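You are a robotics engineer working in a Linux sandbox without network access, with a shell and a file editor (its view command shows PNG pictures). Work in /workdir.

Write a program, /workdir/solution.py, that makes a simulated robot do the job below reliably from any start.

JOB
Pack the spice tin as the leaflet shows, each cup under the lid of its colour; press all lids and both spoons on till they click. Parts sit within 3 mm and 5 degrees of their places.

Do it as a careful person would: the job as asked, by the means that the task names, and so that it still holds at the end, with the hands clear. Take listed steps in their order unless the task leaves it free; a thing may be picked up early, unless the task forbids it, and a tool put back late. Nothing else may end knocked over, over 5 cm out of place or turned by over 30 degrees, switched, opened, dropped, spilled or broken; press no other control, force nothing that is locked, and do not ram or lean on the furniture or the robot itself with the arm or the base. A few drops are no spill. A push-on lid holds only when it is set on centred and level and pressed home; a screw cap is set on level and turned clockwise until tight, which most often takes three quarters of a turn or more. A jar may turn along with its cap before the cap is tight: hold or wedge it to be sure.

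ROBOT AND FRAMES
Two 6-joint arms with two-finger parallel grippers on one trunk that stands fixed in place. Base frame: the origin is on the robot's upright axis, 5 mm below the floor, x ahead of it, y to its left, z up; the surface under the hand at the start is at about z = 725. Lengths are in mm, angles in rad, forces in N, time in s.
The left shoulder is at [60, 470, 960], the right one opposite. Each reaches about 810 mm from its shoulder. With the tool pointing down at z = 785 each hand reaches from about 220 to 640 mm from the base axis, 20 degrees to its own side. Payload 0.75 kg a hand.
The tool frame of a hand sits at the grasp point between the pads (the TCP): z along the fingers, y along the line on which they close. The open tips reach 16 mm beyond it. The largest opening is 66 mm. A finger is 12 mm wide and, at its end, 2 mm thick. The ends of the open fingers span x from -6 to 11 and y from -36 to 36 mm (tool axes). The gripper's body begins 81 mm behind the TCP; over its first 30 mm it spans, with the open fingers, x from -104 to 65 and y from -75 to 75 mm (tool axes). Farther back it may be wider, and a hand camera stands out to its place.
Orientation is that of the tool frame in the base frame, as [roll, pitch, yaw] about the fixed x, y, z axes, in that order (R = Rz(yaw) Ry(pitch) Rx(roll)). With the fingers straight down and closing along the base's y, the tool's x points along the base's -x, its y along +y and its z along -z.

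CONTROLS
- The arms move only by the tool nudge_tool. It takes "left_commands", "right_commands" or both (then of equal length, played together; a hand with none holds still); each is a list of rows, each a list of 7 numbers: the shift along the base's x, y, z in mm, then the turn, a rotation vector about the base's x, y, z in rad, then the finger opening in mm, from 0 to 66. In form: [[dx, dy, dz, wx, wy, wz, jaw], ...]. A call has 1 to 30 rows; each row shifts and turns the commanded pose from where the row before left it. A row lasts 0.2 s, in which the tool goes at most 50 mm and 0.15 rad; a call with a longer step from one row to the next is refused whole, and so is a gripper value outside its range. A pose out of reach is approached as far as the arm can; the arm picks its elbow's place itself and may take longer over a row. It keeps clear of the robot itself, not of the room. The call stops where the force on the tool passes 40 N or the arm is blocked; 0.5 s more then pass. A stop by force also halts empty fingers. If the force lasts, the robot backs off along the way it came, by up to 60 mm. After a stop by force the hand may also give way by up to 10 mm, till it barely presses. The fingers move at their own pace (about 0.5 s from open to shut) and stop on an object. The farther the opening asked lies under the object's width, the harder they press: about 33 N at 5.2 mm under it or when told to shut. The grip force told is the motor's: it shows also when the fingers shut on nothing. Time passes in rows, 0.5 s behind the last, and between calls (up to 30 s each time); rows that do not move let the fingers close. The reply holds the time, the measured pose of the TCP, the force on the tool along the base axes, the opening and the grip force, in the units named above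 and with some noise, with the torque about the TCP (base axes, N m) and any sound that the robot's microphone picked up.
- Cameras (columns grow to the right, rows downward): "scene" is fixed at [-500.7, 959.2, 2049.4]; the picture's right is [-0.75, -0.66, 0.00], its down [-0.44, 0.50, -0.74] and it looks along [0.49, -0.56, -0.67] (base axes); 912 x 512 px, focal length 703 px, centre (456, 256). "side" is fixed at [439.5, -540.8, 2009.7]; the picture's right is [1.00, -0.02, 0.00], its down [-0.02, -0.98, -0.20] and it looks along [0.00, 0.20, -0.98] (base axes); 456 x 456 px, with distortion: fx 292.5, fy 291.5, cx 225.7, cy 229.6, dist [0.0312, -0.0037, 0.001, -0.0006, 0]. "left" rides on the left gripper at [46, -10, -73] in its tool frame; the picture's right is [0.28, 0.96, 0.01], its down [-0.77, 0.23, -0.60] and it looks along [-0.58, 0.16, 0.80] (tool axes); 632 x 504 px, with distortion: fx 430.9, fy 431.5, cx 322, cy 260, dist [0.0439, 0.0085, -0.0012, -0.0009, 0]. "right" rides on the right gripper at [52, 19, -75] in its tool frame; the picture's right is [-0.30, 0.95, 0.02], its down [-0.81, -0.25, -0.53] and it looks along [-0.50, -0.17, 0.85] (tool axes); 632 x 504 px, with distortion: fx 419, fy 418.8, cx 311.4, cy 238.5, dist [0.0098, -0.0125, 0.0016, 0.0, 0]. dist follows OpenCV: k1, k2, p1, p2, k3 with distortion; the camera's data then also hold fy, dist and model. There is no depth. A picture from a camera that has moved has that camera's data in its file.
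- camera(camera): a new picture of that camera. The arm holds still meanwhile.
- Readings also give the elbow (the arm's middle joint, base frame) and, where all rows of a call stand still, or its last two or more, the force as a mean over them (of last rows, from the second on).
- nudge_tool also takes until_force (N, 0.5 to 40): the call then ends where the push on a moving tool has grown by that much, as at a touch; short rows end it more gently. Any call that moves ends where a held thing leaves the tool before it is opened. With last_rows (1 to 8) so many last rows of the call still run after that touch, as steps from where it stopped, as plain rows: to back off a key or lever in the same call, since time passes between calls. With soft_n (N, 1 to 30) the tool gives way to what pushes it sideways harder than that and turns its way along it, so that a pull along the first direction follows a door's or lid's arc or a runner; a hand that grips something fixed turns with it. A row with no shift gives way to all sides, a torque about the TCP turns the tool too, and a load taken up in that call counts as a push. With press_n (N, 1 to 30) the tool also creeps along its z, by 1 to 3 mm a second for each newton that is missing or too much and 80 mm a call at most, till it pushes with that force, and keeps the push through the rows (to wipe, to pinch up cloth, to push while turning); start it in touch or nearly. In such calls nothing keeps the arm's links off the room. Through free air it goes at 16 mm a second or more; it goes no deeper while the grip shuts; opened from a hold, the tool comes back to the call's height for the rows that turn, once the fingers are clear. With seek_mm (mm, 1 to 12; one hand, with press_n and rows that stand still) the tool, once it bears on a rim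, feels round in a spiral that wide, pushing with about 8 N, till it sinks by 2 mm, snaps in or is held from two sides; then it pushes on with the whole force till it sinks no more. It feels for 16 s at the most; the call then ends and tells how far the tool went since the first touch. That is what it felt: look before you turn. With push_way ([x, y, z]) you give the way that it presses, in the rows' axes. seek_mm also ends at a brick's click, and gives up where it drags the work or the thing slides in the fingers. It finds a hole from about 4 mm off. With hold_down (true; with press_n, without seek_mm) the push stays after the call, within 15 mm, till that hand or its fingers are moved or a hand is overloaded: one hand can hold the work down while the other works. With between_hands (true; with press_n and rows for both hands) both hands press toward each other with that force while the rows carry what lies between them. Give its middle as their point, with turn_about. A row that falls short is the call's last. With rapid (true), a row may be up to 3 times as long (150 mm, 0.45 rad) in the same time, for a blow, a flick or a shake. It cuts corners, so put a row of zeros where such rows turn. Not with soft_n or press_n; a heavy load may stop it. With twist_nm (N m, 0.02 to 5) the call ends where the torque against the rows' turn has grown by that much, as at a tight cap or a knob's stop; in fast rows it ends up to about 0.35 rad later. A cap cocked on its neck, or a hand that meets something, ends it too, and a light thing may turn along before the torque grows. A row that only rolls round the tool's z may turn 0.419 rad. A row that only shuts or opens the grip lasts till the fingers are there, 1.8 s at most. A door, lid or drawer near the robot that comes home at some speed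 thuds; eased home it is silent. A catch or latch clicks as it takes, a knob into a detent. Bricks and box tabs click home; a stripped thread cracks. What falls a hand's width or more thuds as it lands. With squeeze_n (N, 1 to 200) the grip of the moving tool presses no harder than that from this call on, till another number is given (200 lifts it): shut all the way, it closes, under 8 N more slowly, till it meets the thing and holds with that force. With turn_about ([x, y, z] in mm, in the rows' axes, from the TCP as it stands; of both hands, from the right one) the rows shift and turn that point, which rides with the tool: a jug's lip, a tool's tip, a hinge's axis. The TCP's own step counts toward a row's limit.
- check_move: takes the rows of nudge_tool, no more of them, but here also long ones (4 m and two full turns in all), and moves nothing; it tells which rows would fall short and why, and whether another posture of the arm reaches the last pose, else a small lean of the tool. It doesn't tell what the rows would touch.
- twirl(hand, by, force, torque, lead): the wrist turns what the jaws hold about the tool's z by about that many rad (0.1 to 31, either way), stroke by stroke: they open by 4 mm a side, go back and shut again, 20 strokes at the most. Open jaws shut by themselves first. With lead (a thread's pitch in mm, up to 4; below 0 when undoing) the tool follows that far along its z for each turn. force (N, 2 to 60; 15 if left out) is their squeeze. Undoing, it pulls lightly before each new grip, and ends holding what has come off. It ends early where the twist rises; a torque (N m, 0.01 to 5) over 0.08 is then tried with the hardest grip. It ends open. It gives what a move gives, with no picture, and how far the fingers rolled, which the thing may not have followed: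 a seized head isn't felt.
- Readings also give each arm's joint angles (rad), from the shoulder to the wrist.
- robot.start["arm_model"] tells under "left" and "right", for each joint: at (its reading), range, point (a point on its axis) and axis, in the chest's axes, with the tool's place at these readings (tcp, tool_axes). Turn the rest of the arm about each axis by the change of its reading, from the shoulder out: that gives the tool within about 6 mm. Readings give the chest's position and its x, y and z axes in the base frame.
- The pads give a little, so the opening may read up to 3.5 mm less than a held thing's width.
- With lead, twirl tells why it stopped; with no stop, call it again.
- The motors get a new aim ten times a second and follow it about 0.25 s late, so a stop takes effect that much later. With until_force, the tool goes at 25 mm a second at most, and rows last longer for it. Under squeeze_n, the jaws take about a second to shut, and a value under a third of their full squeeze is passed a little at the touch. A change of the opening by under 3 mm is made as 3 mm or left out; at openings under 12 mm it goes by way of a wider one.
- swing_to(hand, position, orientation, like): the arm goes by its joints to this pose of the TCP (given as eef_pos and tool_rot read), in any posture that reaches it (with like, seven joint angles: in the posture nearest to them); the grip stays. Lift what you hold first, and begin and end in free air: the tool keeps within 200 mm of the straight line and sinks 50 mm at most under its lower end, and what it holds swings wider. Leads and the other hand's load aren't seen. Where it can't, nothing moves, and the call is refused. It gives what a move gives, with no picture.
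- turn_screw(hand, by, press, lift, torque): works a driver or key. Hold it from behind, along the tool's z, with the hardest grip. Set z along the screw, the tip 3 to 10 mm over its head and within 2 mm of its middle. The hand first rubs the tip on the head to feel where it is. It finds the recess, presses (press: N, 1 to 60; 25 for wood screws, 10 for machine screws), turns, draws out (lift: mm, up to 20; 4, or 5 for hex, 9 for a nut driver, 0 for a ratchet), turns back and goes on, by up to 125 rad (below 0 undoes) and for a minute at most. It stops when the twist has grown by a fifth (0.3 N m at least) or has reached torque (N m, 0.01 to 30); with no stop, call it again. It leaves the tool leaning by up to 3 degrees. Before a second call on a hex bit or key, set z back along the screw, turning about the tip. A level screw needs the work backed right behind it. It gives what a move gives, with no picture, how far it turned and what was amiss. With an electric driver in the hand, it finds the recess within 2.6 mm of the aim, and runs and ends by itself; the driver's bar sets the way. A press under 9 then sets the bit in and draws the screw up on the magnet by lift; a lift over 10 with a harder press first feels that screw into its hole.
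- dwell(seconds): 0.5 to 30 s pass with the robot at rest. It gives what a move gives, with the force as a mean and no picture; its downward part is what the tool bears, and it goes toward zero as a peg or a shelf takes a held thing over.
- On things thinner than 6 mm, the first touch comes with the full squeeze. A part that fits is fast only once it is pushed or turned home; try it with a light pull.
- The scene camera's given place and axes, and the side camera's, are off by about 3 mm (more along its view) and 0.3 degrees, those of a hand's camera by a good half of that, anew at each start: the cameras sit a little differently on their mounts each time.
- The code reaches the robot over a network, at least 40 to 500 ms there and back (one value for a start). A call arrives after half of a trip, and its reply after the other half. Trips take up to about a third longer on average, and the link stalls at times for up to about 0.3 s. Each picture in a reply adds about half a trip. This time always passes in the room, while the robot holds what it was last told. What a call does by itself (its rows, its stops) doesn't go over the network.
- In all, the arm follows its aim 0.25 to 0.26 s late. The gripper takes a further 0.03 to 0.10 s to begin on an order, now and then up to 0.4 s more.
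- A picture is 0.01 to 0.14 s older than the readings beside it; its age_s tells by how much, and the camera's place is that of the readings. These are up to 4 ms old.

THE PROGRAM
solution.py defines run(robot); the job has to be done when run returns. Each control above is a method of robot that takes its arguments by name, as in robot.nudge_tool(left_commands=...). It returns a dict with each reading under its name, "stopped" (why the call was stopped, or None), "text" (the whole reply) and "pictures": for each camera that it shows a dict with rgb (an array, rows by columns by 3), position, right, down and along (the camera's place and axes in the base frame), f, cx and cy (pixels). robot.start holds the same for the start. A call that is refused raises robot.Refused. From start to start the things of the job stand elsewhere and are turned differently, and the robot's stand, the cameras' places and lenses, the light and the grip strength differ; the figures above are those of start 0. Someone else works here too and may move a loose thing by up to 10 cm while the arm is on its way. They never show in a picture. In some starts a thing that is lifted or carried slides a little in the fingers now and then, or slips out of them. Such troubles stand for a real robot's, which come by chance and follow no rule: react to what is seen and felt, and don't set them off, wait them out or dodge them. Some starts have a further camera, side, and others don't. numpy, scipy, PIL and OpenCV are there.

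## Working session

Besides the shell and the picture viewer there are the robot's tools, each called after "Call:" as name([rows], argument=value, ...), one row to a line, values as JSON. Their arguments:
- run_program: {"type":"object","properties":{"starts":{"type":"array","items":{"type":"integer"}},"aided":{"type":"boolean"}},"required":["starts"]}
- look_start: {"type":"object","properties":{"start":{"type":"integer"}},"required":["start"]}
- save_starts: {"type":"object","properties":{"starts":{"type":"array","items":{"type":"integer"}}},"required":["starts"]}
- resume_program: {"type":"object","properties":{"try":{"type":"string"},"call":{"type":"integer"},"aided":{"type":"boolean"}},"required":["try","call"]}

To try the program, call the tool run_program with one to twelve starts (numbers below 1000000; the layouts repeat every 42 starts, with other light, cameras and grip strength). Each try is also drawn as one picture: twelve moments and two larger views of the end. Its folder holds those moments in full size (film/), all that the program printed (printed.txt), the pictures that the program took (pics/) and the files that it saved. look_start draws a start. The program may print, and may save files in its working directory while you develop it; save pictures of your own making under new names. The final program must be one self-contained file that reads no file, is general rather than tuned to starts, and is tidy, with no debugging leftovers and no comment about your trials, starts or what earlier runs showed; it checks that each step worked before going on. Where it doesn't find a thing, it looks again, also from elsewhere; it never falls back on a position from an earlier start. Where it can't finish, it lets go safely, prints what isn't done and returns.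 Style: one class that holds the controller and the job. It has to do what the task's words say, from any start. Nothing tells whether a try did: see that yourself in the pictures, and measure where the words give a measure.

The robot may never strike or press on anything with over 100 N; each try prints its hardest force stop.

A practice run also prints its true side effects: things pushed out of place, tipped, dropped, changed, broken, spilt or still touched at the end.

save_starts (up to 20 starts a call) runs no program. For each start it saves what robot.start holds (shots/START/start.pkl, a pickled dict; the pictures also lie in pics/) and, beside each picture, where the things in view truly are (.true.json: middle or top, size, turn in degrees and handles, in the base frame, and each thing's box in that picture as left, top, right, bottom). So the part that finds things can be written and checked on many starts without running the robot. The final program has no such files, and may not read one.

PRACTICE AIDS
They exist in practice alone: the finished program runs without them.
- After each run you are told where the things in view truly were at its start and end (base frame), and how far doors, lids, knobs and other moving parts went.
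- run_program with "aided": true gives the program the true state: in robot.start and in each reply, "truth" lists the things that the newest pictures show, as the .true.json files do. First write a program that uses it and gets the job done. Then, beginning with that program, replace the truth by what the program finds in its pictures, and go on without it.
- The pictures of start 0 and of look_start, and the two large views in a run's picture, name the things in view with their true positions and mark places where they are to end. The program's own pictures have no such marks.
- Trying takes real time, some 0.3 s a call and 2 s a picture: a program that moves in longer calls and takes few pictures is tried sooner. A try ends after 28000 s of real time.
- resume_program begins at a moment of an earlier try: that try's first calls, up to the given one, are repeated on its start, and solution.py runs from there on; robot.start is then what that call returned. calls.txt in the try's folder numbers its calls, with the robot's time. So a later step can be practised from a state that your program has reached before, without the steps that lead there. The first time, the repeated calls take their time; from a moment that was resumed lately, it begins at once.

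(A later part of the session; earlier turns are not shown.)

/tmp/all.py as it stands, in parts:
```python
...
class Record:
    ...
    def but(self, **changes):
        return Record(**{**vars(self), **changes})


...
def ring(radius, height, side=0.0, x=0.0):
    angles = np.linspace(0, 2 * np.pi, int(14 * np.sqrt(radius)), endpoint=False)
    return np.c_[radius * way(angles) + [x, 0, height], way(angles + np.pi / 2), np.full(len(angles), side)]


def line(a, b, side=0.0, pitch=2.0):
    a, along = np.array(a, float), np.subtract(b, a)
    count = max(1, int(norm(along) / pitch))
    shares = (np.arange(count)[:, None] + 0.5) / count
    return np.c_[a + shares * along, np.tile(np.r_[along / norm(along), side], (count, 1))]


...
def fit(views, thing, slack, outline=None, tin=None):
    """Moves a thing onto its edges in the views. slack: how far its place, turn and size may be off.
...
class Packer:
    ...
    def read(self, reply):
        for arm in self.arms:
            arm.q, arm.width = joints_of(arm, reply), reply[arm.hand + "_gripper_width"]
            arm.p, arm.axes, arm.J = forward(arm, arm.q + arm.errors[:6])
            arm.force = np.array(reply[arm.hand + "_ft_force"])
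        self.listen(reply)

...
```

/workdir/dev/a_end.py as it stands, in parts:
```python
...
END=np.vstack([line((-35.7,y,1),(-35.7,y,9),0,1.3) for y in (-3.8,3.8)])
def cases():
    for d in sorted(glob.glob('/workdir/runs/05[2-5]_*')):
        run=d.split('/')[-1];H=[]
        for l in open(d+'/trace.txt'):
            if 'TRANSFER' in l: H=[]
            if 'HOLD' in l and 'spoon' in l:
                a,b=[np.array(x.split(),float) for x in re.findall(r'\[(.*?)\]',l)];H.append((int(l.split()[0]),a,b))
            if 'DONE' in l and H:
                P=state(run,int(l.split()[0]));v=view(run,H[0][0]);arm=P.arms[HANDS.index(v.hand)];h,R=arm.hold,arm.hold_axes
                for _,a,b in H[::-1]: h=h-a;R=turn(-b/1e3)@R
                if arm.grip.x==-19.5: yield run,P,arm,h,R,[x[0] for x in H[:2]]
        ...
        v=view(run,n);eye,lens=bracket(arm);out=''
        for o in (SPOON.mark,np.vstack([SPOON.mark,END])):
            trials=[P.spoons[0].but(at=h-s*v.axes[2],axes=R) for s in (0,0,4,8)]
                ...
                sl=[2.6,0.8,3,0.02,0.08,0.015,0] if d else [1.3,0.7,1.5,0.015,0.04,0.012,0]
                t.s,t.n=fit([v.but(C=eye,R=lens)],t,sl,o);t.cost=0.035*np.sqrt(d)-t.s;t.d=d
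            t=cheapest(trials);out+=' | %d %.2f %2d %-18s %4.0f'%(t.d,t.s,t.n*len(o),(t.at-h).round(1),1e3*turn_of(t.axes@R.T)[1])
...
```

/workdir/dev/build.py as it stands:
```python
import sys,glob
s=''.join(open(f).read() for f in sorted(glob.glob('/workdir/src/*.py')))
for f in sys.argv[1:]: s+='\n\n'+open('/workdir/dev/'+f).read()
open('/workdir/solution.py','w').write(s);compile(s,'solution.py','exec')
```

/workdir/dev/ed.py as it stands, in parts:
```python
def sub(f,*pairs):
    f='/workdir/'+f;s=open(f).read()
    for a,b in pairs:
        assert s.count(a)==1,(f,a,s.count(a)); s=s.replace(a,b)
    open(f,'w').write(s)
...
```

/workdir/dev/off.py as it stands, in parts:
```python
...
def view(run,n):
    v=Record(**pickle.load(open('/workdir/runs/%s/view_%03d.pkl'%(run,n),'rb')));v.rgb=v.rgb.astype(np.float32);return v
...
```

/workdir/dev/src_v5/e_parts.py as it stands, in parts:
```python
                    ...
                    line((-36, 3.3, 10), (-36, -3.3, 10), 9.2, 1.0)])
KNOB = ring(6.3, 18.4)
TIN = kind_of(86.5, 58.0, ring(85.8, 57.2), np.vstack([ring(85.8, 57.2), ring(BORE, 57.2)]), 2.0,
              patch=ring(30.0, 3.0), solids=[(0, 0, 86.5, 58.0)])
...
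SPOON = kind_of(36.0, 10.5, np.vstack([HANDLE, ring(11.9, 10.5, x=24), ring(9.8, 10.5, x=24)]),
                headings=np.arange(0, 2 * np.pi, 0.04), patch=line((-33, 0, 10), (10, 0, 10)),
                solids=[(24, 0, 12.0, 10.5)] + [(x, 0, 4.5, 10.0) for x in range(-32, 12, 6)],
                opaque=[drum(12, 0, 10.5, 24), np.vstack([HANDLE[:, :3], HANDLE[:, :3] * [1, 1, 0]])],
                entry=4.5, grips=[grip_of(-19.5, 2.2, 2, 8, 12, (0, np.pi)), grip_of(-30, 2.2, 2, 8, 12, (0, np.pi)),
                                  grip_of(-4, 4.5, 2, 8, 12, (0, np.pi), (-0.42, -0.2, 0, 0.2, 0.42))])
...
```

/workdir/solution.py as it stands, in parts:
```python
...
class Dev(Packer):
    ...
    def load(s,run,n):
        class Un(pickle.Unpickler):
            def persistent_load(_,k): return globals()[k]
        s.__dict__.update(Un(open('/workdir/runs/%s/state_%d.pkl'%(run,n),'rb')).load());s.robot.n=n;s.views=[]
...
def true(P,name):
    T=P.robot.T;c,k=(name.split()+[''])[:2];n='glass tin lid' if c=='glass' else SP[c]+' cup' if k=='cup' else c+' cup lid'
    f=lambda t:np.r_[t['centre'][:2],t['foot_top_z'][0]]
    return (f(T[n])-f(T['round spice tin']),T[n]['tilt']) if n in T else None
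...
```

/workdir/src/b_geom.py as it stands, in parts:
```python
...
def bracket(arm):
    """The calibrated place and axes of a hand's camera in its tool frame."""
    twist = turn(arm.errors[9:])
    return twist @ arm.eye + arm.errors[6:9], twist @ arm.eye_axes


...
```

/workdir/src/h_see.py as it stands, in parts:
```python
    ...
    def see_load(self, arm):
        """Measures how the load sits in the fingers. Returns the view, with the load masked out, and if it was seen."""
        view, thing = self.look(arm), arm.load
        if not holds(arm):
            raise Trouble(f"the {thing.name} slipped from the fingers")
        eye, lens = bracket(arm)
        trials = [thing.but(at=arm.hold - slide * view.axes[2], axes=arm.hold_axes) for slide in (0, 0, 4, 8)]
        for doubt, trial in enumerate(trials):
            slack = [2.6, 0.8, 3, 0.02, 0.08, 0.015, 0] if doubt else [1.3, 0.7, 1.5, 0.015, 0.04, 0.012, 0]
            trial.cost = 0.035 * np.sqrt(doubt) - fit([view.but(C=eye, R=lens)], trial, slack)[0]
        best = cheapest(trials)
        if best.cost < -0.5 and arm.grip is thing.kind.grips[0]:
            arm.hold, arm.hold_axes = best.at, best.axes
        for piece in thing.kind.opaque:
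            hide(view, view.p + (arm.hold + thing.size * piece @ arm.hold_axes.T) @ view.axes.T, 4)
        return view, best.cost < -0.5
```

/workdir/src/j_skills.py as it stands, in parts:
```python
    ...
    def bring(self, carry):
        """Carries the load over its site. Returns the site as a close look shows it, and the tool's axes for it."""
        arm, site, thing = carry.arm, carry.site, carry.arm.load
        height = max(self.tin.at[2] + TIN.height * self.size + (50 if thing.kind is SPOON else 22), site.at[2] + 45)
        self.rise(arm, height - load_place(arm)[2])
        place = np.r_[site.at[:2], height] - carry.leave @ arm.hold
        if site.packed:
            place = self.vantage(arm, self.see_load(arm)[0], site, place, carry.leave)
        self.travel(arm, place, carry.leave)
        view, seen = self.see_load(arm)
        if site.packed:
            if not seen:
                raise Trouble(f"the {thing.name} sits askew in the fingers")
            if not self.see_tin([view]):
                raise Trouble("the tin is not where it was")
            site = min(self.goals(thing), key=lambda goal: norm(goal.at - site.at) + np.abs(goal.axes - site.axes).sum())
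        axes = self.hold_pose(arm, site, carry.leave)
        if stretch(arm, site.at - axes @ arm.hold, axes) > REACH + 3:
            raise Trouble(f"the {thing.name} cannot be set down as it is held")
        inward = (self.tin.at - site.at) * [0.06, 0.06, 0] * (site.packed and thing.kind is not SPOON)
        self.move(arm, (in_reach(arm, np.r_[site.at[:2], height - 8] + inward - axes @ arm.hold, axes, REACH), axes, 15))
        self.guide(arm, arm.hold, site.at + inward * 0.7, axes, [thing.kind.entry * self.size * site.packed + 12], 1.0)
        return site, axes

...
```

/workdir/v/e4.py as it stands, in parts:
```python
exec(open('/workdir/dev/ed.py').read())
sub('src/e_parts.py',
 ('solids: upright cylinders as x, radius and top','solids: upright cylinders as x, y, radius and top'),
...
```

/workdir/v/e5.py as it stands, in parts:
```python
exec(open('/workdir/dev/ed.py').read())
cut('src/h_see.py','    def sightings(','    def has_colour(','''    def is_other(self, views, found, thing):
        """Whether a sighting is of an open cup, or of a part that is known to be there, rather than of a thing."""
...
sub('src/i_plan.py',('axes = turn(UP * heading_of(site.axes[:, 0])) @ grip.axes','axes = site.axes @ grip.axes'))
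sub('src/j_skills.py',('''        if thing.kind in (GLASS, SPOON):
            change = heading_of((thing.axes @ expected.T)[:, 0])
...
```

```bash
cd /workdir && python - <<'E'
exec(open('/workdir/dev/ed.py').read())
import inspect
print(open('/workdir/dev/ed.py').read())
E
bash v/tr.sh 055_start136 146 166 150; grep -n "^16[0-3]\b" runs/055_start136/calls.txt | cut -c1-300; cat src/i_plan.py
```

```text
def sub(f,*pairs):
    f='/workdir/'+f;s=open(f).read()
    for a,b in pairs:
        assert s.count(a)==1,(f,a,s.count(a)); s=s.replace(a,b)
    open(f,'w').write(s)
def cut(f,a,b,new):
    f='/workdir/'+f;s=open(f).read();i=s.index(a);j=s.index(b,i+1) if b else len(s);open(f,'w').write(s[:i]+new+s[j:])

 147 GUIDE [-2.4 -0.1 -0.8] to [-1] calls 2
149 369.1 r goal [403.7 1.1 793.9] miss [ 1.6 0.5 -1.8] [-4.3 0.6 2.2] F [-1.9 -3.6 -8.8] w 57.4
 149 DONE yellow cup r5/18 >
 149 TRANSFER yellow cup
150 373.0 r goal [ 330.1 -339.5 1085. ] miss [ 1. -2.1 2.6] [ 2.2 -4.1 2.4] F [12.5 7. 5.8] w 57.4
151 378.0 l goal [402.6 19.6 822.8] miss [-0.9 -0.1 0.7] [0.5 0.3 1. ] F [-13.1 17.3 2. ] w 65.7
154 381.7 l goal [402.8 -1. 775. ] miss [-1.6 3.1 -1.7] [11.6 6.2 1.1] F [-8.1 11.1 4.6] w 61.9
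155 383.3 l goal [402.9 -1.2 770. ] miss [ 0.6 -0. 0.9] [-3.4 -2.2 -1.1] F [-14.8 20. 3.3] w 61.9
157 386.9 l goal [403. -1.2 758. ] miss [ 0.5 -0.3 1. ] [1.1 0.4 0. ] F [-13.1 17. 6. ] w 61.9
 158 GUIDE [ 1.4 -1.4 1.1] to [0] calls 4
160 392.9 l goal [405.3 -3.6 832.2] miss [-1.3 1.3 -3.3] [ 4.5 4.7 -5.1] F [-0.9 1.1 -9.7] w 49.0
 161 HOLD yellow cup w 49.0 [-0.6 0. 0.2] [-0. -1.3 0. ]
 ! 162 {'stopped': 'stopped in row 11 (left hand): the held thing left the tool; the commanded pose is now the measured one', 'heard': 'thud'}
162 397.3 l goal [395.4 89.3 832.2] miss [ 3. -31.3 -1.4] [ -2.5 2.1 -514.9] F [-1.9 3.9 -2. ] w 42.2
 162 TROUBLE put the left arm was stopped: stopped in row 11 (left hand): the held thing left the tool; the commanded pose is now the measured one
164 401.0 l goal [398.4 58. 870.8] miss [-2. 1.6 -5.7] [ 9.2 10.5 -0.8] F [ 0.3 -1.2 -9.2] w 57.4
165 402.7 l goal [329.6 126.8 888.5] miss [ 2.1 -0.3 -1.7] [3. 6.5 0.1] F [ 10.5 -13.8 -3. ] w 66.1
160:160 392.9 s nudge_tool
161:161 393.3 s camera
162:162 397.3 s nudge_tool
163:163 398.7 s nudge_tool

    # ------------------------------------------------------------ planning

    def clearance(self, points, ignore):
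        """How far each point is from the tin, the trays, the parts, the table and the robot's own stand."""
        def beside(across, above):
            return np.hypot(np.maximum(across, 0), np.maximum(above, 0)) + np.minimum(np.maximum(across, above), 0)

        z, middle = points[..., 2], points.reshape(-1, 3).mean(0)
        wall = np.abs(norm(points[..., :2] - self.tin.at[:2]) - (BORE + TIN.radius) / 2 * self.size) - 1.6
        gap = np.minimum(beside(wall, z - self.tin.at[2] - TIN.height * self.size), z - self.table + 1)
        gap = np.minimum(gap, beside(points[..., 0] - STAND[0], np.abs(z - STAND[1]) - STAND[2]))
        for tray in self.trays:
            gap = np.minimum(gap, beside(np.abs(self.outside(tray, points) + 4) - 3.5, z - self.table - tray.kind.height))
        for thing in self.parts:
            if thing is not ignore and norm((thing.at - middle)[:2]) < thing.kind.radius + 100:
                for x, y, radius, top in self.size * np.array(thing.kind.solids):
                    at = thing.at + thing.axes @ [x, y, 0]
                    gap = np.minimum(gap, beside(norm(points[..., :2] - at[:2]) - radius, z - at[2] - top))
        return gap

    def pose_costs(self, arm, tips, axes, opening, thing):
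        """How awkward it is to have the fingertips at these places on a thing, with these axes."""
        easy_lean, easy_reach = (0.6, EASY_REACH - 10) if thing.kind is GLASS else (0.5, EASY_REACH)
        tips, p = np.broadcast_arrays(tips, tips - axes @ TIP)
        wrist = p - arm.tool_length * axes[..., 2] - arm.shoulder
        far = np.maximum(norm(wrist), norm(wrist + UP * 35))
        swing = np.abs(wrap(heading_of(axes[..., 1]) - np.pi / 2 - heading_of(wrist)))
        lean = np.arccos(-np.clip(axes[..., 2, 2], -1, 1))
        bend, rise = np.arccos(np.minimum(norm(wrist) / arm.span, 1)), np.arcsin(wrist[..., 2] / norm(wrist))
        pitch = np.arctan2(-axes[..., 2, 2], (axes[..., 2] * way(heading_of(wrist))).sum(-1)) - bend + rise
        cost = (4 * lean ** 2 + 300 * np.maximum(lean - easy_lean, 0) ** 2 + 0.15 * swing ** 2 + 30 * np.maximum(0.35 - pitch, 0)
                + (np.maximum(far - 545, 0) / 22) ** 2 + (np.maximum(far - easy_reach, 0) / 6) ** 2)
        fine = (far < REACH) & (swing < 2.6) & (np.pi / 2 - bend - rise - arm.straight < arm.limits[1, 1] - 0.03)
        if fine.any():
            points = p[fine][:, None] + hand_points(opening) @ axes[fine].transpose(0, 2, 1)
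            gap = np.minimum(self.clearance(points, thing).min(1),
                             np.maximum(self.clutter.query(points[:, -45:], distance_upper_bound=50)[0].min(1) / 6, 1))
            # Pressing commands a pose far below the true one, so over the tin the hand may not overhang the stand.
            over_tin = norm((tips[fine] - self.tin.at)[:, :2]) < BORE
            gap[over_tin] = np.minimum(gap, points[..., 0].min(1) - STAND[0] - 6)[over_tin]
            cost[fine] += 0.35 * np.maximum(4.5 - gap, 0) ** 2 + 20 * np.maximum(-gap, 0)
        return np.where(fine, cost, np.inf)

    def best_pose(self, tips, thing, opening=0.0, penalties=0.0):
        """The arm and the axes with which the fingertips best get to a place on a thing."""
        costs = np.array([self.pose_costs(arm, tips, POSES, opening, thing) + penalties for arm in self.arms])
        arm, pose = np.unravel_index(costs.argmin(), costs.shape)
        return self.arms[arm], POSES[pose]

    def grip_point(self, grip, site, axes):
        """Where the fingertips hold a thing at a site, with their lowest corner at the grip's height."""
        lean = axes[..., 2] @ site.axes * [1, 1, 0]
        point = self.size * np.array([grip.x, 0, grip.height]) + grip.ahead * lean + 5 * norm(lean)[..., None] * UP
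        return site.at + point @ site.axes.T

    def grip_costs(self, arm, thing, site):
        """The ways to hold a thing at a site, by heading and lean: their grips, axes and costs."""
        ways = []
        for grip in thing.kind.grips:
            axes = site.axes @ grip.axes
            tips = self.grip_point(grip, site, axes) + UP * (CUP.height + 3 - grip.height) * (thing.kind is CUP and site.packed)
            costs = self.pose_costs(arm, tips, axes, grip.width * self.size + (3 if site is thing else grip.room), thing)
            if site.packed:
                costs = (costs + 3) * (1 + thing.failed_with.count(arm)) - 3 + (np.inf if ways else 0)
            ways.append(([grip] * len(axes), axes, costs))
        grips, axes, costs = map(np.concatenate, zip(*ways))
        return Record(arm=arm, site=site, grips=grips, axes=axes, costs=costs)

    def opening_for(self, thing, width, tips, axes):
        """The fingertips' place and opening that keep best clear of both a thing and what is around it."""
        def cost(sides):
            hand = hand_points(width + sum(sides)) - TIP + [0, (sides[1] - sides[0]) / 2, 0]
            gap = self.clearance(tips + hand @ axes.T, thing).min()
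            return sum(max(6 - room, 0) ** 2 for room in (gap, *sides)) + 100 * (width + sum(sides) > OPEN)

        sides = min(product((1.5, 2.5, 3.5, 4.5, 6), repeat=2), key=cost)
        return tips + (sides[1] - sides[0]) / 2 * axes[:, 1], width + sum(sides)

    @staticmethod
    def best_carry(thing, taking, leaving):
        """The cheapest way to take a thing and to leave it with the same hold on it."""
        total = taking.costs[:, None] + leaving.costs
        if thing.kind in (GLASS, SPOON):
            total[~np.eye(len(total), dtype=bool)] = np.inf
        take, leave, lean = np.unravel_index(total.argmin(), total.shape)
        return Record(cost=total.min(), arm=taking.arm, site=leaving.site, grip=taking.grips[take],
                      take=taking.axes[take, lean], leave=leaving.axes[leave, lean])

    def overhang(self, places):
        """How far places lie beyond the part of the table that is worked on."""
        return (places[:, :2] @ self.area[:, :2].T + self.area[:, 2]).max(1)

    def free_spots(self, radius, ignore):
        """Level places on the table or a tray with nothing within radius."""
        spots = np.mgrid[200:720:5, -600:600:5, self.table:self.table + 1].reshape(3, -1).T
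        rims = np.min([self.outside(tray, spots) for tray in self.trays], 0)
        spots[:, 2] += TRAY_FLOOR * (rims < 0)
        free = self.overhang(spots) < -12 - 0.8 * radius
        free &= np.abs(rims + 6) > radius + 6
        for thing in self.parts + [self.tin]:
            if thing is not ignore and not (thing.packed and ignore is self.tin):
                for x, y, reach, _ in self.size * np.array(thing.kind.solids):
                    free &= norm((spots - thing.at - thing.axes @ [x, y, 0])[:, :2]) > radius + reach
        return spots[free]

    def resting_spots(self, thing, first, second):
        """A few free spots at which one arm might leave a thing for another."""
        spots = self.free_spots(thing.kind.radius * self.size + 5, thing)
        for favour in (0, 50, -50):
            if len(spots):
                far = np.maximum(norm((spots - first.shoulder)[:, :2]) + favour, norm((spots - second.shoulder)[:, :2]) - favour)
                spot = spots[np.argmin(np.maximum(far, 520) + 0.05 * norm(spots - thing.at))]
                spots = spots[norm(spots - spot) > 20]
                yield spot

    def detours(self, thing, taking, arm):
        """Carries of a thing to resting sites, each with the ways in which an arm can take it on from there."""
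        headings = np.arange(24 if thing.kind in (GLASS, SPOON) else 1) * np.pi / 12
        for spot, heading in product(self.resting_spots(thing, taking.arm, arm), headings):
            site = Record(at=spot, axes=turn(UP * heading), packed=False)
            yield self.best_carry(thing, taking, self.grip_costs(taking.arm, thing, site)), self.grip_costs(arm, thing, site)

    def plans(self, thing, goals):
        """For each goal, the next carry that brings a thing there, straight or by way of a resting site."""
        takings, known = [self.grip_costs(arm, thing, thing) for arm in self.arms], {}
        for goal in goals:
            ends = [self.grip_costs(arm, thing, goal) for arm in self.arms]
            best = cheapest(self.best_carry(thing, *pair) for pair in zip(takings, ends))
            for taking, end in product(takings, ends):
                if taking.costs.min() + DETOUR + end.costs.min() < best.cost:
                    if (taking, end.arm) not in known:
                        known[taking, end.arm] = list(self.detours(thing, taking, end.arm))
                    for carry, onward in known[taking, end.arm]:
                        cost = carry.cost + DETOUR + self.best_carry(thing, onward, end).cost
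                        best = cheapest([best, carry.but(cost=cost)])
            yield best

    def place_for_tin(self):
        """Where the tin is handiest for what is left to pack, or where it stands if that is nearly as good."""
        def strain(distance):
            return (np.maximum(distance - 600, 0) / 30) ** 2 + (np.maximum(distance - 680, 0) / 8) ** 2

        def distances(places):
            return [norm((places - arm.shoulder)[..., :2]) for arm in self.arms]

        spots = self.free_spots(TIN.radius * self.size + 3, self.tin)
        spots = spots[(norm(spots - self.tin.at) < 1.6 * SHIFT) & (spots[:, 2] == self.table)]
        spots, rests = np.vstack([self.tin.at, spots]), self.free_spots(CUP.radius * self.size + 6, self.tin)
        rests = rests[np.argsort(np.max(distances(rests), 0))[:600]]
        covered = norm(spots[:, None] - rests) < (TIN.radius + CUP.radius) * self.size + 10
        relay = DETOUR + np.where(covered, np.inf, strain(np.add(distances(rests), 15)).sum(0)).min(1)
        right, left = distances(spots)
        costs = 2 * np.minimum(strain(left), strain(np.maximum(right, distances(self.glass.at)[0] - 20)))
        if not self.lids[-1].packed:
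            costs = np.minimum(costs, costs.min() + REDRAW)
            for own, other, ahead in ((right, left, 50), (right, left, 90), (left, right, 0), (left, right, 50)):
                costs += np.minimum(strain(own + ahead), strain(other + ahead) + relay)
        costs += (np.maximum(STAND[0] + 160 - spots[:, 0], 0) / 20) ** 2
        costs[0] -= 3 if self.tops() else 1.5
        return spots[np.argmin(costs + 0.03 * norm(spots - self.tin.at))]

    def choose_heading(self):
        """Turns the ring of cups, and the clips with it, to where the arms get at them best."""
        headings, sites = np.arange(24) * np.pi / 12, []
        for self.heading in headings:
            goals = [self.goals(thing)[0] for thing in self.cups[1:] + [self.glass]]
            sites.append(goals + 2 * self.clips(goals[-1]))
        things, parts, self.parts = self.cups[1:] + [self.glass] + self.spoons + self.spoons[::-1], self.parts, self.spoons
        costs = np.array([[min(carry.cost, HOPELESS) for carry in self.plans(*pair)] for pair in zip(things, zip(*sites))])
        totals = costs[:-4].sum(0) + [costs[-4:-2].sum(0), costs[-2:].sum(0)]
        swap, best = np.unravel_index(totals.argmin(), totals.shape)
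        self.parts, self.heading, self.spoons = parts, headings[best], self.spoons[::-1] if swap else self.spoons
```

```bash
cd /workdir && cat runs/055_start136/printed.txt | cut -c1-200 | head -20; ls runs/055_start136/film; ls runs/055_start136 | grep -v "^fit\|^view"; grep -l "left the tool" runs/*/trace.txt | wc -l; grep -H "left the tool" runs/*/trace.txt | cut -c1-90
```

```text
66 survey size 0.941 [502.9  60.2 713.5] [690, 603]
  ! 162 {'stopped': 'stopped in row 11 (left hand): the held thing left the tool; the commanded pose is
T 162 l1/18 left arm was stopped: stopped in row 11 (left 
  seek 168 186 yellow cup [0. 0. 0.] tilt 0.00
T 186 l1/18 yellow cup was not found
  seek 189 207 yellow cup [0. 0. 0.] tilt 0.00
T 207 l3/0 yellow cup was not found
  seek 210 228 yellow cup [0. 0. 0.] tilt 0.00
T 228 l3/0 yellow cup was not found
  seek 231 249 yellow cup [0. 0. 0.] tilt 0.00
T 249 l3/0 yellow cup was not found
  seek 252 270 yellow cup [0. 0. 0.] tilt 0.00
T 270 l3/0 yellow cup was not found
  seek 273 291 yellow cup [0. 0. 0.] tilt 0.00
T 291 l3/0 yellow cup was not found
  seek 294 312 yellow cup [0. 0. 0.] tilt 0.00
T 312 l3/0 yellow cup was not found
  seek 315 333 yellow cup [0. 0. 0.] tilt 0.00
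T 333 l3/0 yellow cup was not found
  seek 336 354 yellow cup [0. 0. 0.] tilt 0.00
00_0s.png
01_31s.png
02_61s.png
03_112s.png
04_145s.png
05_213s.png
06_294s.png
07_365s.png
08_459s.png
09_601s.png
10_745s.png
11_877s.png
calls.txt
film
film.png
pics
printed.txt
solution.py
state_100.pkl
state_130.pkl
state_149.pkl
state_186.pkl
state_207.pkl
state_228.pkl
state_249.pkl
state_270.pkl
state_291.pkl
state_312.pkl
state_333.pkl
state_354.pkl
state_66.pkl
trace.txt
19
runs/041_start19/trace.txt:  ! 279 {'stopped': 'stopped in row 6 (right hand): the held th
runs/041_start19/trace.txt:    279 TROUBLE put the right arm was stopped: stopped in row 6
runs/041_start24/trace.txt:  ! 795 {'stopped': 'stopped in row 9 (left hand): the held thi
runs/041_start24/trace.txt:    795 TROUBLE put the left arm was stopped: stopped in row 9 
runs/046_start19/trace.txt:  ! 244 {'stopped': 'stopped in row 9 (right hand): the held th
runs/046_start19/trace.txt:    244 TROUBLE put the right arm was stopped: stopped in row 9
runs/046_start24/trace.txt:  ! 185 {'stopped': 'stopped in row 7 (right hand): the held th
runs/046_start24/trace.txt:    185 TROUBLE put the right arm was stopped: stopped in row 7
runs/050_start27/trace.txt:  ! 238 {'stopped': 'stopped in row 8 (right hand): the held th
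runs/050_start27/trace.txt:    238 TROUBLE put the right arm was stopped: stopped in row 8
runs/050_start27/trace.txt:  ! 467 {'stopped': 'stopped in row 11 (left hand): the held th
runs/050_start27/trace.txt:    467 TROUBLE put the left arm was stopped: stopped in row 11
runs/051_start49/trace.txt:  ! 135 {'stopped': 'stopped in row 3 (right hand): the held th
runs/051_start49/trace.txt:    135 TROUBLE put the right arm was stopped: stopped in row 3
runs/051_start51/trace.txt:  ! 248 {'stopped': 'stopped in row 9 (right hand): the held th
runs/051_start51/trace.txt:    248 TROUBLE put the right arm was stopped: stopped in row 9
runs/051_start59/trace.txt:  ! 162 {'stopped': 'stopped in row 8 (right hand): the held th
runs/051_start59/trace.txt:    162 TROUBLE put the right arm was stopped: stopped in row 8
runs/052_start33/trace.txt:  ! 599 {'stopped': 'stopped in row 8 (left hand): the held thi
runs/052_start33/trace.txt:    599 TROUBLE put the left arm was stopped: stopped in row 8 
runs/053_start53/trace.txt:  ! 157 {'stopped': 'stopped in row 9 (right hand): the held th
runs/053_start53/trace.txt:    157 TROUBLE put the right arm was stopped: stopped in row 9
runs/053_start73/trace.txt:  ! 191 {'stopped': 'stopped in row 9 (right hand): the held th
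runs/053_start73/trace.txt:    191 TROUBLE put the right arm was stopped: stopped in row 9
runs/053_start92/trace.txt:  ! 244 {'stopped': 'stopped in row 9 (right hand): the held th
runs/053_start92/trace.txt:    244 TROUBLE put the right arm was stopped: stopped in row 9
runs/054_start109/trace.txt:  ! 195 {'stopped': 'stopped in row 9 (right hand): the held t
runs/054_start109/trace.txt:    195 TROUBLE put the right arm was stopped: stopped in row 
runs/054_start98/trace.txt:  ! 684 {'stopped': 'stopped in row 8 (right hand): the held th
runs/054_start98/trace.txt:    684 TROUBLE put the right arm was stopped: stopped in row 8
runs/055_start127/trace.txt:  ! 213 {'stopped': 'stopped in row 6 (right hand): the held t
runs/055_start127/trace.txt:    213 TROUBLE put the right arm was stopped: stopped in row 
runs/055_start136/trace.txt:  ! 162 {'stopped': 'stopped in row 11 (left hand): the held t
runs/055_start136/trace.txt:    162 TROUBLE put the left arm was stopped: stopped in row 1
runs/055_start145/trace.txt:  ! 288 {'stopped': 'stopped in row 9 (right hand): the held t
runs/055_start145/trace.txt:    288 TROUBLE put the right arm was stopped: stopped in row 
runs/055_start149/trace.txt:  ! 138 {'stopped': 'stopped in row 6 (right hand): the held t
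runs/055_start149/trace.txt:    138 TROUBLE put the right arm was stopped: stopped in row 
runs/055_start155/trace.txt:  ! 259 {'stopped': 'stopped in row 9 (right hand): the held t
runs/055_start155/trace.txt:    259 TROUBLE put the right arm was stopped: stopped in row 
```

View /workdir/runs/055_start136/film.png

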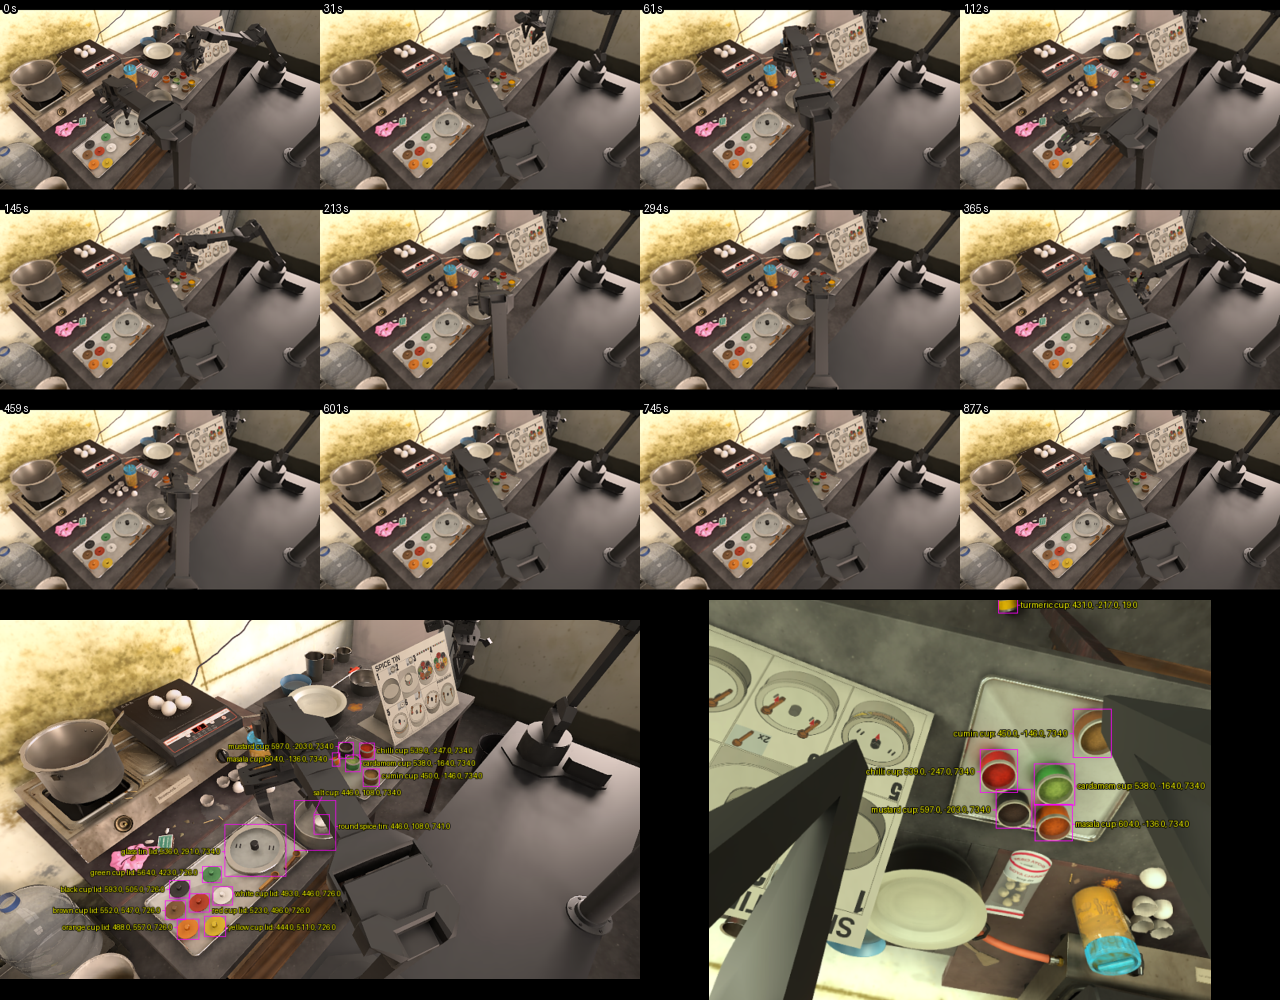

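```bash
cd /workdir && python - <<'E'
exec(open('/workdir/dev/ed.py').read())
sub('src/e_parts.py',("KNOB = ring(6.3, 18.4)\n","HANDLE_END = np.vstack([line((-35.7, y, 1), (-35.7, y, 9), 0.0, 1.3) for y in (-3.8, 3.8)])  # its upright edges\nKNOB = ring(6.3, 18.4)\n"))
sub('src/h_see.py',("""        eye, lens = bracket(arm)
        trials""","""        (eye, lens), outline = bracket(arm), np.vstack([thing.kind.outline] + [HANDLE_END] * (thing.kind is SPOON))
        trials"""),
("""            trial.cost = 0.035 * np.sqrt(doubt) - fit([view.but(C=eye, R=lens)], trial, slack)[0]
""","""            support, seen = fit([view.but(C=eye, R=lens)], trial, slack, outline)
            trial.cost = (0.035 if seen * len(outline) > 30 else 0.1) * np.sqrt(doubt) - support
"""))
sub('src/j_skills.py',("            if not seen:\n","            if not seen and len(thing.failed_with) < 2:\n"))
sub('dev/a_end.py',("t.cost=0.035*np.sqrt(d)-t.s","t.cost=(0.035 if t.n*len(o)>30 else .1)*np.sqrt(d)-t.s"),("05[2-5]_*","055_start149"),("(SPOON.mark,np.vstack([SPOON.mark,END]))","[np.vstack([SPOON.mark,END])]"))
E
python dev/a_end.py | cut -c1-70 | paste - -; cat src/b_geom.py src/c_calib.py
```

```text
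55 149 787 l 0.95 0.30  | 0 0.78 23 [-1.   0.  -0.3]     18	55 149 789 l 0.95 0.30  | 0 0.74 23 [-0.7 -0.  -0.5]     20
55 149 826 l 0.95 0.30  | 0 0.77 22 [-0.2  0.1 -0.1]      3	55 149 828 l 0.95 0.30  | 0 0.77 22 [-0.3  0.1  0.1]      1
55 149 866 l 0.95 0.30  | 0 0.85 20 [-0.3  0.1 -0.1]      4	55 149 868 l 0.95 0.30  | 0 0.80 20 [-0.3  0.  -0. ]      3
55 149 906 l 0.95 0.30  | 2 0.95 22 [-0.4  0.3  2.3]     34	55 149 908 l 0.95 0.30  | 0 0.77 22 [-0.3  0.1  0.1]     -0
55 149 946 l 0.95 0.30  | 0 0.77 22 [-0.3  0.1 -0. ]      1	55 149 948 l 0.95 0.30  | 0 0.77 22 [-0.3  0.1  0.1]     -0
55 149 986 l 0.95 0.30  | 0 0.81 21 [-0.3  0.2 -0.1]      5	55 149 988 l 0.95 0.30  | 0 0.76 21 [-0.3  0.1 -0. ]      3
55 149 1026 l 0.95 0.30  | 0 0.75 20 [-0.3  0.1 -0.1]      5	55 149 1028 l 0.95 0.30  | 0 0.80 20 [-0.3  0.1 -0.1]      4
55 149 1066 l 0.95 0.30  | 0 0.91 22 [-0.   0.2  0.1]     -2	55 149 1068 l 0.95 0.30  | 0 0.77 22 [-0.1  0.2  0.2]     -4
55 149 1106 l 0.95 0.30  | 2 0.95 22 [-0.1  0.3  2.3]     35	55 149 1108 l 0.95 0.30  | 0 0.77 22 [-0.2  0.2  0.2]     -2
55 149 1146 l 0.95 0.30  | 0 0.77 22 [-0.2  0.1  0. ]     -0	55 149 1148 l 0.95 0.30  | 0 0.77 22 [-0.2  0.1  0.1]     -1
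55 149 1186 l 0.95 0.30  | 0 0.77 22 [0.1 0.2 0.2]        -6	55 149 1188 l 0.95 0.30  | 0 0.77 22 [0.2 0.2 0.4]        -8


# ---------------------------------------------------------------- geometry

def turn(vector):
    """Rotation matrix of a rotation vector."""
    return cv2.Rodrigues(np.asarray(vector, float))[0]


def turn_of(matrix):
    """Rotation vector of a rotation matrix."""
    return Rotation.from_matrix(matrix).as_rotvec()


def norm(a):
    return np.linalg.norm(a, axis=-1)


def excess(vector, limit):
    """What a vector has beyond a given length."""
    return vector * (1 - limit / max(norm(vector), limit))


def wrap(angle):
    return (angle + np.pi) % (2 * np.pi) - np.pi


def way(angle):
    """Level unit vectors for headings."""
    return np.stack([np.cos(angle), np.sin(angle), np.zeros(np.shape(angle))], -1)


def heading_of(vector):
    return np.arctan2(vector[..., 1], vector[..., 0])


def tool_axes(heading, lean):
    """Fingers down with their tips swung by lean toward heading; they close level, across it."""
    return turn(UP * heading) @ turn([0, -lean, 0]) @ np.diag([-1.0, 1.0, -1.0])


def forward(arm, q):
    """Tool place, tool axes and Jacobian at the joint angles q."""
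    R, t = np.eye(3), np.zeros(3)
    axes, points = np.empty((6, 3)), np.empty((6, 3))
    for i, (axis, point, angle) in enumerate(zip(arm.hinges, arm.points, q - arm.q0)):
        axes[i], points[i] = R @ axis, R @ point + t
        R = R @ turn(axis * angle)
        t = points[i] - R @ point
    p = R @ arm.p0 + t
    return p, R @ arm.R0, np.vstack([np.cross(axes, p - points).T, axes.T])


def inverse(arm, p, R, seed, any_heading=False):
    """Joint angles near the seed that come closest to the tool pose."""
    q, weight = seed.copy(), np.array([1, 1, 1, 300, 300, 0.0 if any_heading else 150.0])
    for _ in range(80):
        at, axes, J = forward(arm, q)
        rest = R @ axes.T
        miss = np.r_[p - at, rest[2, 1], -rest[2, 0], np.arctan2(rest[1, 0] - rest[0, 1], rest[0, 0] + rest[1, 1])]
        J = J * weight[:, None]
        step = np.linalg.solve(J.T @ J + 30 * np.eye(6), J.T @ (miss * weight) + 5 * (seed - q))
        q = np.clip(q + step / max(1, np.abs(step).max() / 0.25), *arm.limits)
        if norm(step) < 1e-4:
            break
    return q


def posture(arm, p, R):
    """Rough joint angles for a tool pose, with the elbow up and the forearm unrolled."""
    wrist = p - arm.tool_length * R[:, 2] - arm.shoulder
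    heading, rise = heading_of(wrist), np.arcsin(wrist[2] / norm(wrist))
    bend = np.arccos(min(norm(wrist) / arm.span, 0.99))
    dip = np.arctan2(-R[2, 2], R[:, 2] @ way(heading))
    return np.array([arm.side * heading, np.pi / 2 - bend - rise - arm.straight, arm.straight + 2 * bend, 0,
                     dip - bend + rise, arm.side * wrap(heading + np.pi / 2 - heading_of(R[:, 1]))])


def bearing(arm, place):
    return heading_of(place - arm.shoulder)


def stretch(arm, p, R):
    """How far the wrist lies from the shoulder at a tool pose."""
    return norm(p - arm.tool_length * R[..., 2] - arm.shoulder)


def in_reach(arm, p, R, reach=EASY_REACH):
    """A tool place, drawn toward the shoulder as far as the arm needs."""
    for _ in range(200):
        if stretch(arm, p, R) > reach:
            p = p - 2 * way(bearing(arm, p))
    return p


def holds(arm):
    """Whether a load still keeps the fingers from where they were sent."""
    return arm.load is not None and arm.width - arm.jaw > 2.5


def held_up(arm, shortfall):
    """Whether more than its joints' friction has kept an arm so far above where it was sent."""
    return shortfall > (3.5 if arm.force[2] > 6 else 5.5)


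def load_place(arm):
    return arm.p + arm.axes @ arm.hold


def gaze(arm, spot, height, swing, lean):
    """A tool pose at a given height whose camera has the spot in sight, beside the fingers."""
    axes = tool_axes(bearing(arm, spot) + swing * arm.side, lean)
    ray, eye = axes @ arm.eye_axes @ [0, -0.2, 1], axes @ arm.eye
    place = spot + ray * (height + eye[2] - spot[2]) / ray[2] - eye
    place[0] = max(place[0], 260)
    return in_reach(arm, place, axes), axes


def lead(arm, q, sense):
    """How far each joint's aim lies ahead of the joint while it moves in the given sense."""
    lever = np.abs(forward(arm, q)[2][2]) / 500
    friction = np.array([0.0025, 0.004 + 0.015 * lever[1], 0.004, 0.002, 0.003, 0.0015])
    return sense * friction - lever * [0, 0.024, 0.011, 0, 0, 0]


def arm_of(start, hand):
    """The record of one arm: its model, its calibration and what it was last told."""
    model, chest = start["arm_model"][hand], np.array(start["chest position"])
    axes = np.array(model["axis"])[JOINTS]
    arm = Record(hand=hand, q0=np.array(model["at"])[JOINTS], hinges=axes / norm(axes)[:, None],
                 points=np.array(model["point"])[JOINTS] + chest, p0=np.array(model["tcp"]) + chest,
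                 R0=turn(turn_of(np.array(model["tool_axes"]).T)),
                 limits=np.array(model["range"])[JOINTS].T + [[0.02], [-0.02]])
    arm.shoulder, elbow, wrist = arm.points[[1, 2, 4]]
    arm.side = -np.sign(arm.shoulder[1])  # the left arm mirrors the right one
    upper, fore = elbow - arm.shoulder, wrist - elbow
    arm.straight = arm.q0[2] - np.arccos(upper @ fore / norm(upper) / norm(fore))
    arm.limits[0, 2] = arm.straight + 0.25
    arm.span, arm.tool_length = norm(upper) + norm(fore), norm(arm.p0 - wrist)
    place, lens = camera_pose(start["pictures"][hand])
    arm.eye, arm.eye_axes = arm.R0.T @ (place - arm.p0), arm.R0.T @ lens
    arm.errors = np.zeros(12)  # joint zeros, then the camera's shift and turn on its bracket
    arm.q, arm.aim, arm.sense = arm.q0.copy(), arm.q0.copy(), np.zeros(6)
    arm.spare, arm.doubt = np.zeros(6), 3.0  # the lead that the model misses, and how little that is known
    arm.jaw, arm.width, arm.load, arm.parked = OPEN, OPEN, None, False
    return arm


def joints_of(arm, reply):
    """The joint readings, sharpened by the finer reading of the tool's place."""
    q = np.array(reply[arm.hand + "_joint angles"])[JOINTS]
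    p, R, J = forward(arm, q)
    read = Rotation.from_euler("xyz", reply[arm.hand + "_tool_rot"]).as_matrix()
    weight = np.repeat([1 / 0.1, 1 / 0.0006], 3)
    miss, J = np.r_[reply[arm.hand + "_eef_pos"] - p, turn_of(read @ R.T)] * weight, J * weight[:, None]
    return q + np.linalg.solve(J.T @ J + np.eye(6) / 0.0006 ** 2, J.T @ miss)


# ---------------------------------------------------------------- cameras

def camera_pose(picture):
    axes = np.c_[picture["right"], picture["down"], picture["along"]]
    return np.array(picture["position"], float), turn(turn_of(axes))


def view_of(picture, arm):
    """A hand's picture, freed of distortion, with the joint angles at which it was taken."""
    f, rgb = picture["f"], np.ascontiguousarray(picture["rgb"])
    K = np.array([[f, 0, picture["cx"]], [0, picture.get("fy", f), picture["cy"]], [0, 0, 1]], float)
    maps = cv2.initUndistortRectifyMap(K, np.array(picture.get("dist", np.zeros(5)), float), None, K,
                                       rgb.shape[1::-1], cv2.CV_32FC1)
    inside = np.pad(np.ones(np.subtract(rgb.shape[:2], 6), np.uint8), 3)
    view = Record(rgb=cv2.remap(rgb, *maps, cv2.INTER_CUBIC, borderMode=cv2.BORDER_REPLICATE).astype(np.float32),
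                  clear=cv2.remap(inside, *maps, cv2.INTER_NEAREST) & inside,
                  K=K, arm=arm, slop=np.zeros(6), q=arm.q.copy(), width=arm.width)
    place, lens = camera_pose(picture)
    p, R, J = forward(arm, view.q)
    axes = lens @ arm.eye_axes.T
    weight = np.repeat([1 / 0.1, 1 / 0.0004], 3)
    miss, J = np.r_[place - axes @ arm.eye - p, turn_of(axes @ R.T)] * weight, J * weight[:, None]
    view.q += np.linalg.solve(J.T @ J + np.eye(6) / 0.001 ** 2, J.T @ miss)
    pose_view(view)
    return view


def pose_view(view):
    """Puts the tool and the camera of a view where the calibration says that they were."""
    arm = view.arm
    p, axes, view.J = forward(arm, view.q + arm.errors[:6])
    view.p, view.axes = p + view.slop[:3], turn(view.slop[3:]) @ axes
    eye, lens = bracket(arm)
    view.C, view.R = view.p + view.axes @ eye, view.axes @ lens


def bracket(arm):
    """The calibrated place and axes of a hand's camera in its tool frame."""
    twist = turn(arm.errors[9:])
    return twist @ arm.eye + arm.errors[6:9], twist @ arm.eye_axes


def project(view, points):
    local = (points - view.C) @ view.R @ view.K.T
    return np.clip(local[..., :2] / np.maximum(local[..., 2:], 1.0), -20000, 20000)


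def hide(view, corners, margin):
    """Marks what a convex body covers in a view as not to be looked at."""
    hull = cv2.convexHull(project(view, corners).round().astype(np.int32))
    cv2.fillConvexPoly(view.clear, hull, 0)
    cv2.polylines(view.clear, [hull], True, 0, 2 * margin + 1)


def finger_corners(opening):
    """Corners by finger, section and corner, in tool axes."""
    return np.array([[[(x, side * (y + opening / 2), cut[0]) for x in cut[1:3] for y in cut[3:]]
                      for cut in FINGER] for side in (-1, 1)])


def hand_points(opening):
    """Points on the fingers and on the gripper's body, in tool axes."""
    corners = finger_corners(opening)
    corners = np.concatenate([corners, corners[:, :, 1::2].mean(2, keepdims=True)], 2)
    shares = np.linspace(0, 1, 14)[:, None, None, None] ** 1.3
    fingers = corners[:, 0] + shares * (corners[:, 1] - corners[:, 0])
    body = [(x, y * half, z) for x, half, z in ((70, 38, -55), (38, 80, -65), (0, 80, -65), (-38, 80, -65), (-108, 40, -70))
            for y in (-1, -0.5, 0, 0.5, 1)]
    return np.vstack([fingers.reshape(-1, 3), corners[:, 2:].reshape(-1, 3), body])


def hide_fingers(view, margin):
    for finger in finger_corners(view.width) @ view.axes.T + view.p:
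        for i in range(len(finger) - 1):
            hide(view, np.vstack(finger[i:i + 2]), margin)


def sample(view, pixels):
    """Colours at a grid of pixels, and which of them are in sight."""
    pixels = pixels.astype(np.float32)
    return (cv2.remap(view.rgb, pixels, None, cv2.INTER_LINEAR, borderMode=cv2.BORDER_REPLICATE),
            cv2.remap(view.clear, pixels, None, cv2.INTER_NEAREST) > 0)


# ---------------------------------------------------------------- calibration

def find_features(view):
    sift = cv2.SIFT_create(1200, contrastThreshold=0.012, enable_precise_upscale=True)
    spots, looks = sift.detectAndCompute(view.rgb.mean(2).astype(np.uint8), view.clear)
    small = [i for i, spot in enumerate(spots) if spot.size < 10]
    view.spots, view.looks, view.matches = np.zeros((0, 2)), np.zeros((0, 128), np.float32), {}
    if small:
        view.spots = (np.array([spots[i].pt for i in small]) - view.K[:2, 2]) / np.diag(view.K)[:2]
        view.looks = np.sqrt(looks[small] / np.maximum(looks[small].sum(1, keepdims=True), 1))


def match_features(a, b):
    """Pairs of indices of the features that two views have in common."""
    nothing = np.zeros((0, 2), int)
    if min(len(a.spots), len(b.spots)) < 15:
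        return nothing
    alike, each = a.looks @ b.looks.T, np.arange(len(a.spots))
    best = np.argpartition(-alike, 1, axis=1)[:, :2]
    apart = np.sqrt(np.maximum(2 - 2 * alike[each[:, None], best], 0))
    pairs = np.c_[each, best[:, 0]][(apart[:, 0] < 0.78 * apart[:, 1]) & (alike.argmax(0)[best[:, 0]] == each)]
    if len(pairs) < 15:
        return nothing
    fits = cv2.findEssentialMat(a.spots[pairs[:, 0]], b.spots[pairs[:, 1]], np.eye(3), cv2.RANSAC, 0.99, 0.003)[1]
    return pairs[fits[:, 0] > 0] if fits is not None and fits.sum() >= 12 else nothing


def feature_tracks(views):
    """For each sighting of a shared feature: its view, its feature and its place in the view."""
    for view in views:
        if not hasattr(view, "spots"):
            find_features(view)
    first = np.cumsum([0] + [len(view.spots) for view in views])
    links = []
    for i, view in enumerate(views):
        for j in range(i):
            if j not in view.matches:
                view.matches[j] = match_features(view, views[j])
            links.append(view.matches[j] + [first[i], first[j]])
    links = np.vstack(links)
    graph = sparse.coo_matrix((np.ones(len(links)), links.T), shape=(first[-1], first[-1]))
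    track = connected_components(graph, directed=False)[1]
    shared = np.bincount(track)[track] >= 2
    return (np.repeat(np.arange(len(views)), np.diff(first))[shared],
            np.unique(track[shared], return_inverse=True)[1], np.vstack([v.spots for v in views])[shared])


def block_rows(blocks, columns, count):
    """A sparse matrix with one block in each row of blocks."""
    n, height, width = blocks.shape
    return sparse.bsr_matrix((blocks, columns, np.arange(n + 1)), shape=(n * height, count * width)).tocsr()


def calibrate(arms, views):
    """Fits the joints' zeros and the cameras' brackets to the views. Returns the points seen."""
    seen_in, track, spots = feature_tracks(views)
    count, size = track.max() + 1, 12 * len(arms)
    prior = np.r_[np.tile(np.repeat([0.008, 0.04, 1.7, 0.003], 3), len(arms)),
                  np.tile(np.repeat([0.15, 0.0005], 3), len(views))] ** -2.0
    trust = np.ones(len(track))
    for pixels in (60, 40, 25, 15, 10, 6, 4, 2.5, 1.5, 1, 0.8, 0.7, 0.6, 0.6, 0.6, 0.6):
        C, R = np.array([v.C for v in views])[seen_in], np.array([v.R for v in views])[seen_in]
        rays = np.einsum("nij,nj->ni", R, np.c_[spots, np.ones(len(spots))])
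        rays /= norm(rays)[:, None]
        across = (np.eye(3) - rays[:, :, None] * rays[:, None]) * (trust[:, None, None] + 1e-6)
        normal, pull = np.tile(1e-12 * np.eye(3), (count, 1, 1)), np.zeros((count, 3, 1))
        np.add.at(normal, track, across)
        np.add.at(pull, track, across @ C[:, :, None])
        points = np.linalg.solve(normal, pull)[:, :, 0]
        reach = points[track] - C
        local = np.einsum("ni,nij->nj", reach, R)
        depth = np.clip(local[:, 2], 50, 900)
        miss = 400 * (spots - local[:, :2] / depth[:, None])
        trust = (300 / depth) ** 2 / (1 + (norm(miss) / pixels) ** 2) ** 2
        weight = (depth == local[:, 2]) / (1 + (norm(miss) / pixels) ** 2) / max(0.3, pixels / 10)
        slope = np.zeros((len(track), 2, 3))
        slope[:, 0, 0] = slope[:, 1, 1] = 1
        slope[:, :, 2] = -local[:, :2] / depth[:, None]
        slope = (400 * weight / depth)[:, None, None] * slope @ R.transpose(0, 2, 1)
        by_view = block_rows(np.concatenate([-slope, np.cross(slope, reach[:, None])], 2), seen_in, len(views))
        by_point = block_rows(slope, track, count)
        firm = np.tile(1e-9 * np.eye(3), (count, 1, 1))
        np.add.at(firm, track, slope.transpose(0, 2, 1) @ slope)
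        spread = np.linalg.inv(firm)
        tie = by_view.T @ by_point
        lean_on, rest = tie @ block_rows(spread, np.arange(count), count), (miss * weight[:, None]).ravel()
        chain = np.zeros((6 * len(views), len(prior)))
        for i, view in enumerate(views):
            carry, at = np.eye(6), 12 * HANDS.index(view.arm.hand)
            carry[:3, 3:] = np.cross(np.eye(3), view.C - view.p).T
            chain[6 * i:6 * i + 6, at:at + 12] = carry @ np.c_[view.J, np.kron(np.eye(2), view.axes)]
            chain[6 * i:6 * i + 6, size + 6 * i:size + 6 * i + 6] = carry
        state = np.concatenate([arm.errors for arm in arms] + [view.slop for view in views])
        state += np.linalg.solve(chain.T @ (by_view.T @ by_view - lean_on @ tie.T).toarray() @ chain + np.diag(prior),
                                 chain.T @ (by_view.T @ rest - lean_on @ (by_point.T @ rest)) - prior * state)
        for arm, errors in zip(arms, state[:size].reshape(-1, 12)):
            arm.errors = errors
        for view, slop in zip(views, state[size:].reshape(-1, 6)):
            view.slop = slop
            pose_view(view)
    sure = (np.bincount(track, norm(miss) < 1) >= 3) & (np.trace(spread, axis1=1, axis2=2) < 4 ** 2)
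    return points[sure]
```

```bash
cd /workdir && python dev/build.py && wc solution.py && awk '{ if (length($0)>130) c++ } END {print c+0}' solution.py; awk '{print length($0)}' solution.py | sort -n | tail -1; (python -m pyflakes solution.py || true) 2>&1 | head; ls shots | wc -l; ls shots | tr '\n' ' '; ls runs/055_start149/pics | head -5; python - <<'E'
import json,glob
j=json.load(open(glob.glob('/workdir/shots/0/pics/*scene*.true.json')[0]))
for t in (j if isinstance(j,list) else j['things']):
    if 'tin' in t['name'] or 'leaf' in t['name'] or 'salt' in t['name']: print(t)
E
```

```text
 1565 11070 86892 solution.py
1
131
python3.13: No module named pyflakes
43
0 1 10 11 12 13 14 15 16 17 18 19 2 20 21 22 23 24 25 26 27 28 29 3 30 31 32 33 34 35 36 37 38 39 4 42 47 5 6 66 7 8 9 000_left.json
000_left.png
000_right.json
000_right.png
000_scene.json
{'name': 'round spice tin', 'centre': [425.0, -130.0, 754.0], 'size': [173.0, 173.0, 58.0], 'yaw': 1.0, 'tilt': 0, 'foot_top_z': [725.0, 783.0], 'box': [433, 230, 496, 287]}
{'name': 'salt cup', 'centre': [438.0, -470.0, 747.0], 'size': [54.0, 54.0, 36.0], 'yaw': -66.0, 'tilt': 0, 'foot_top_z': [729.0, 765.0], 'box': [526, 192, 544, 212]}
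{'name': 'glass tin lid', 'centre': [479.0, 94.0, 747.0], 'size': [182.0, 182.0, 35.0], 'yaw': -168.0, 'tilt': 0, 'foot_top_z': [729.0, 764.0], 'box': [359, 272, 427, 323]}
```

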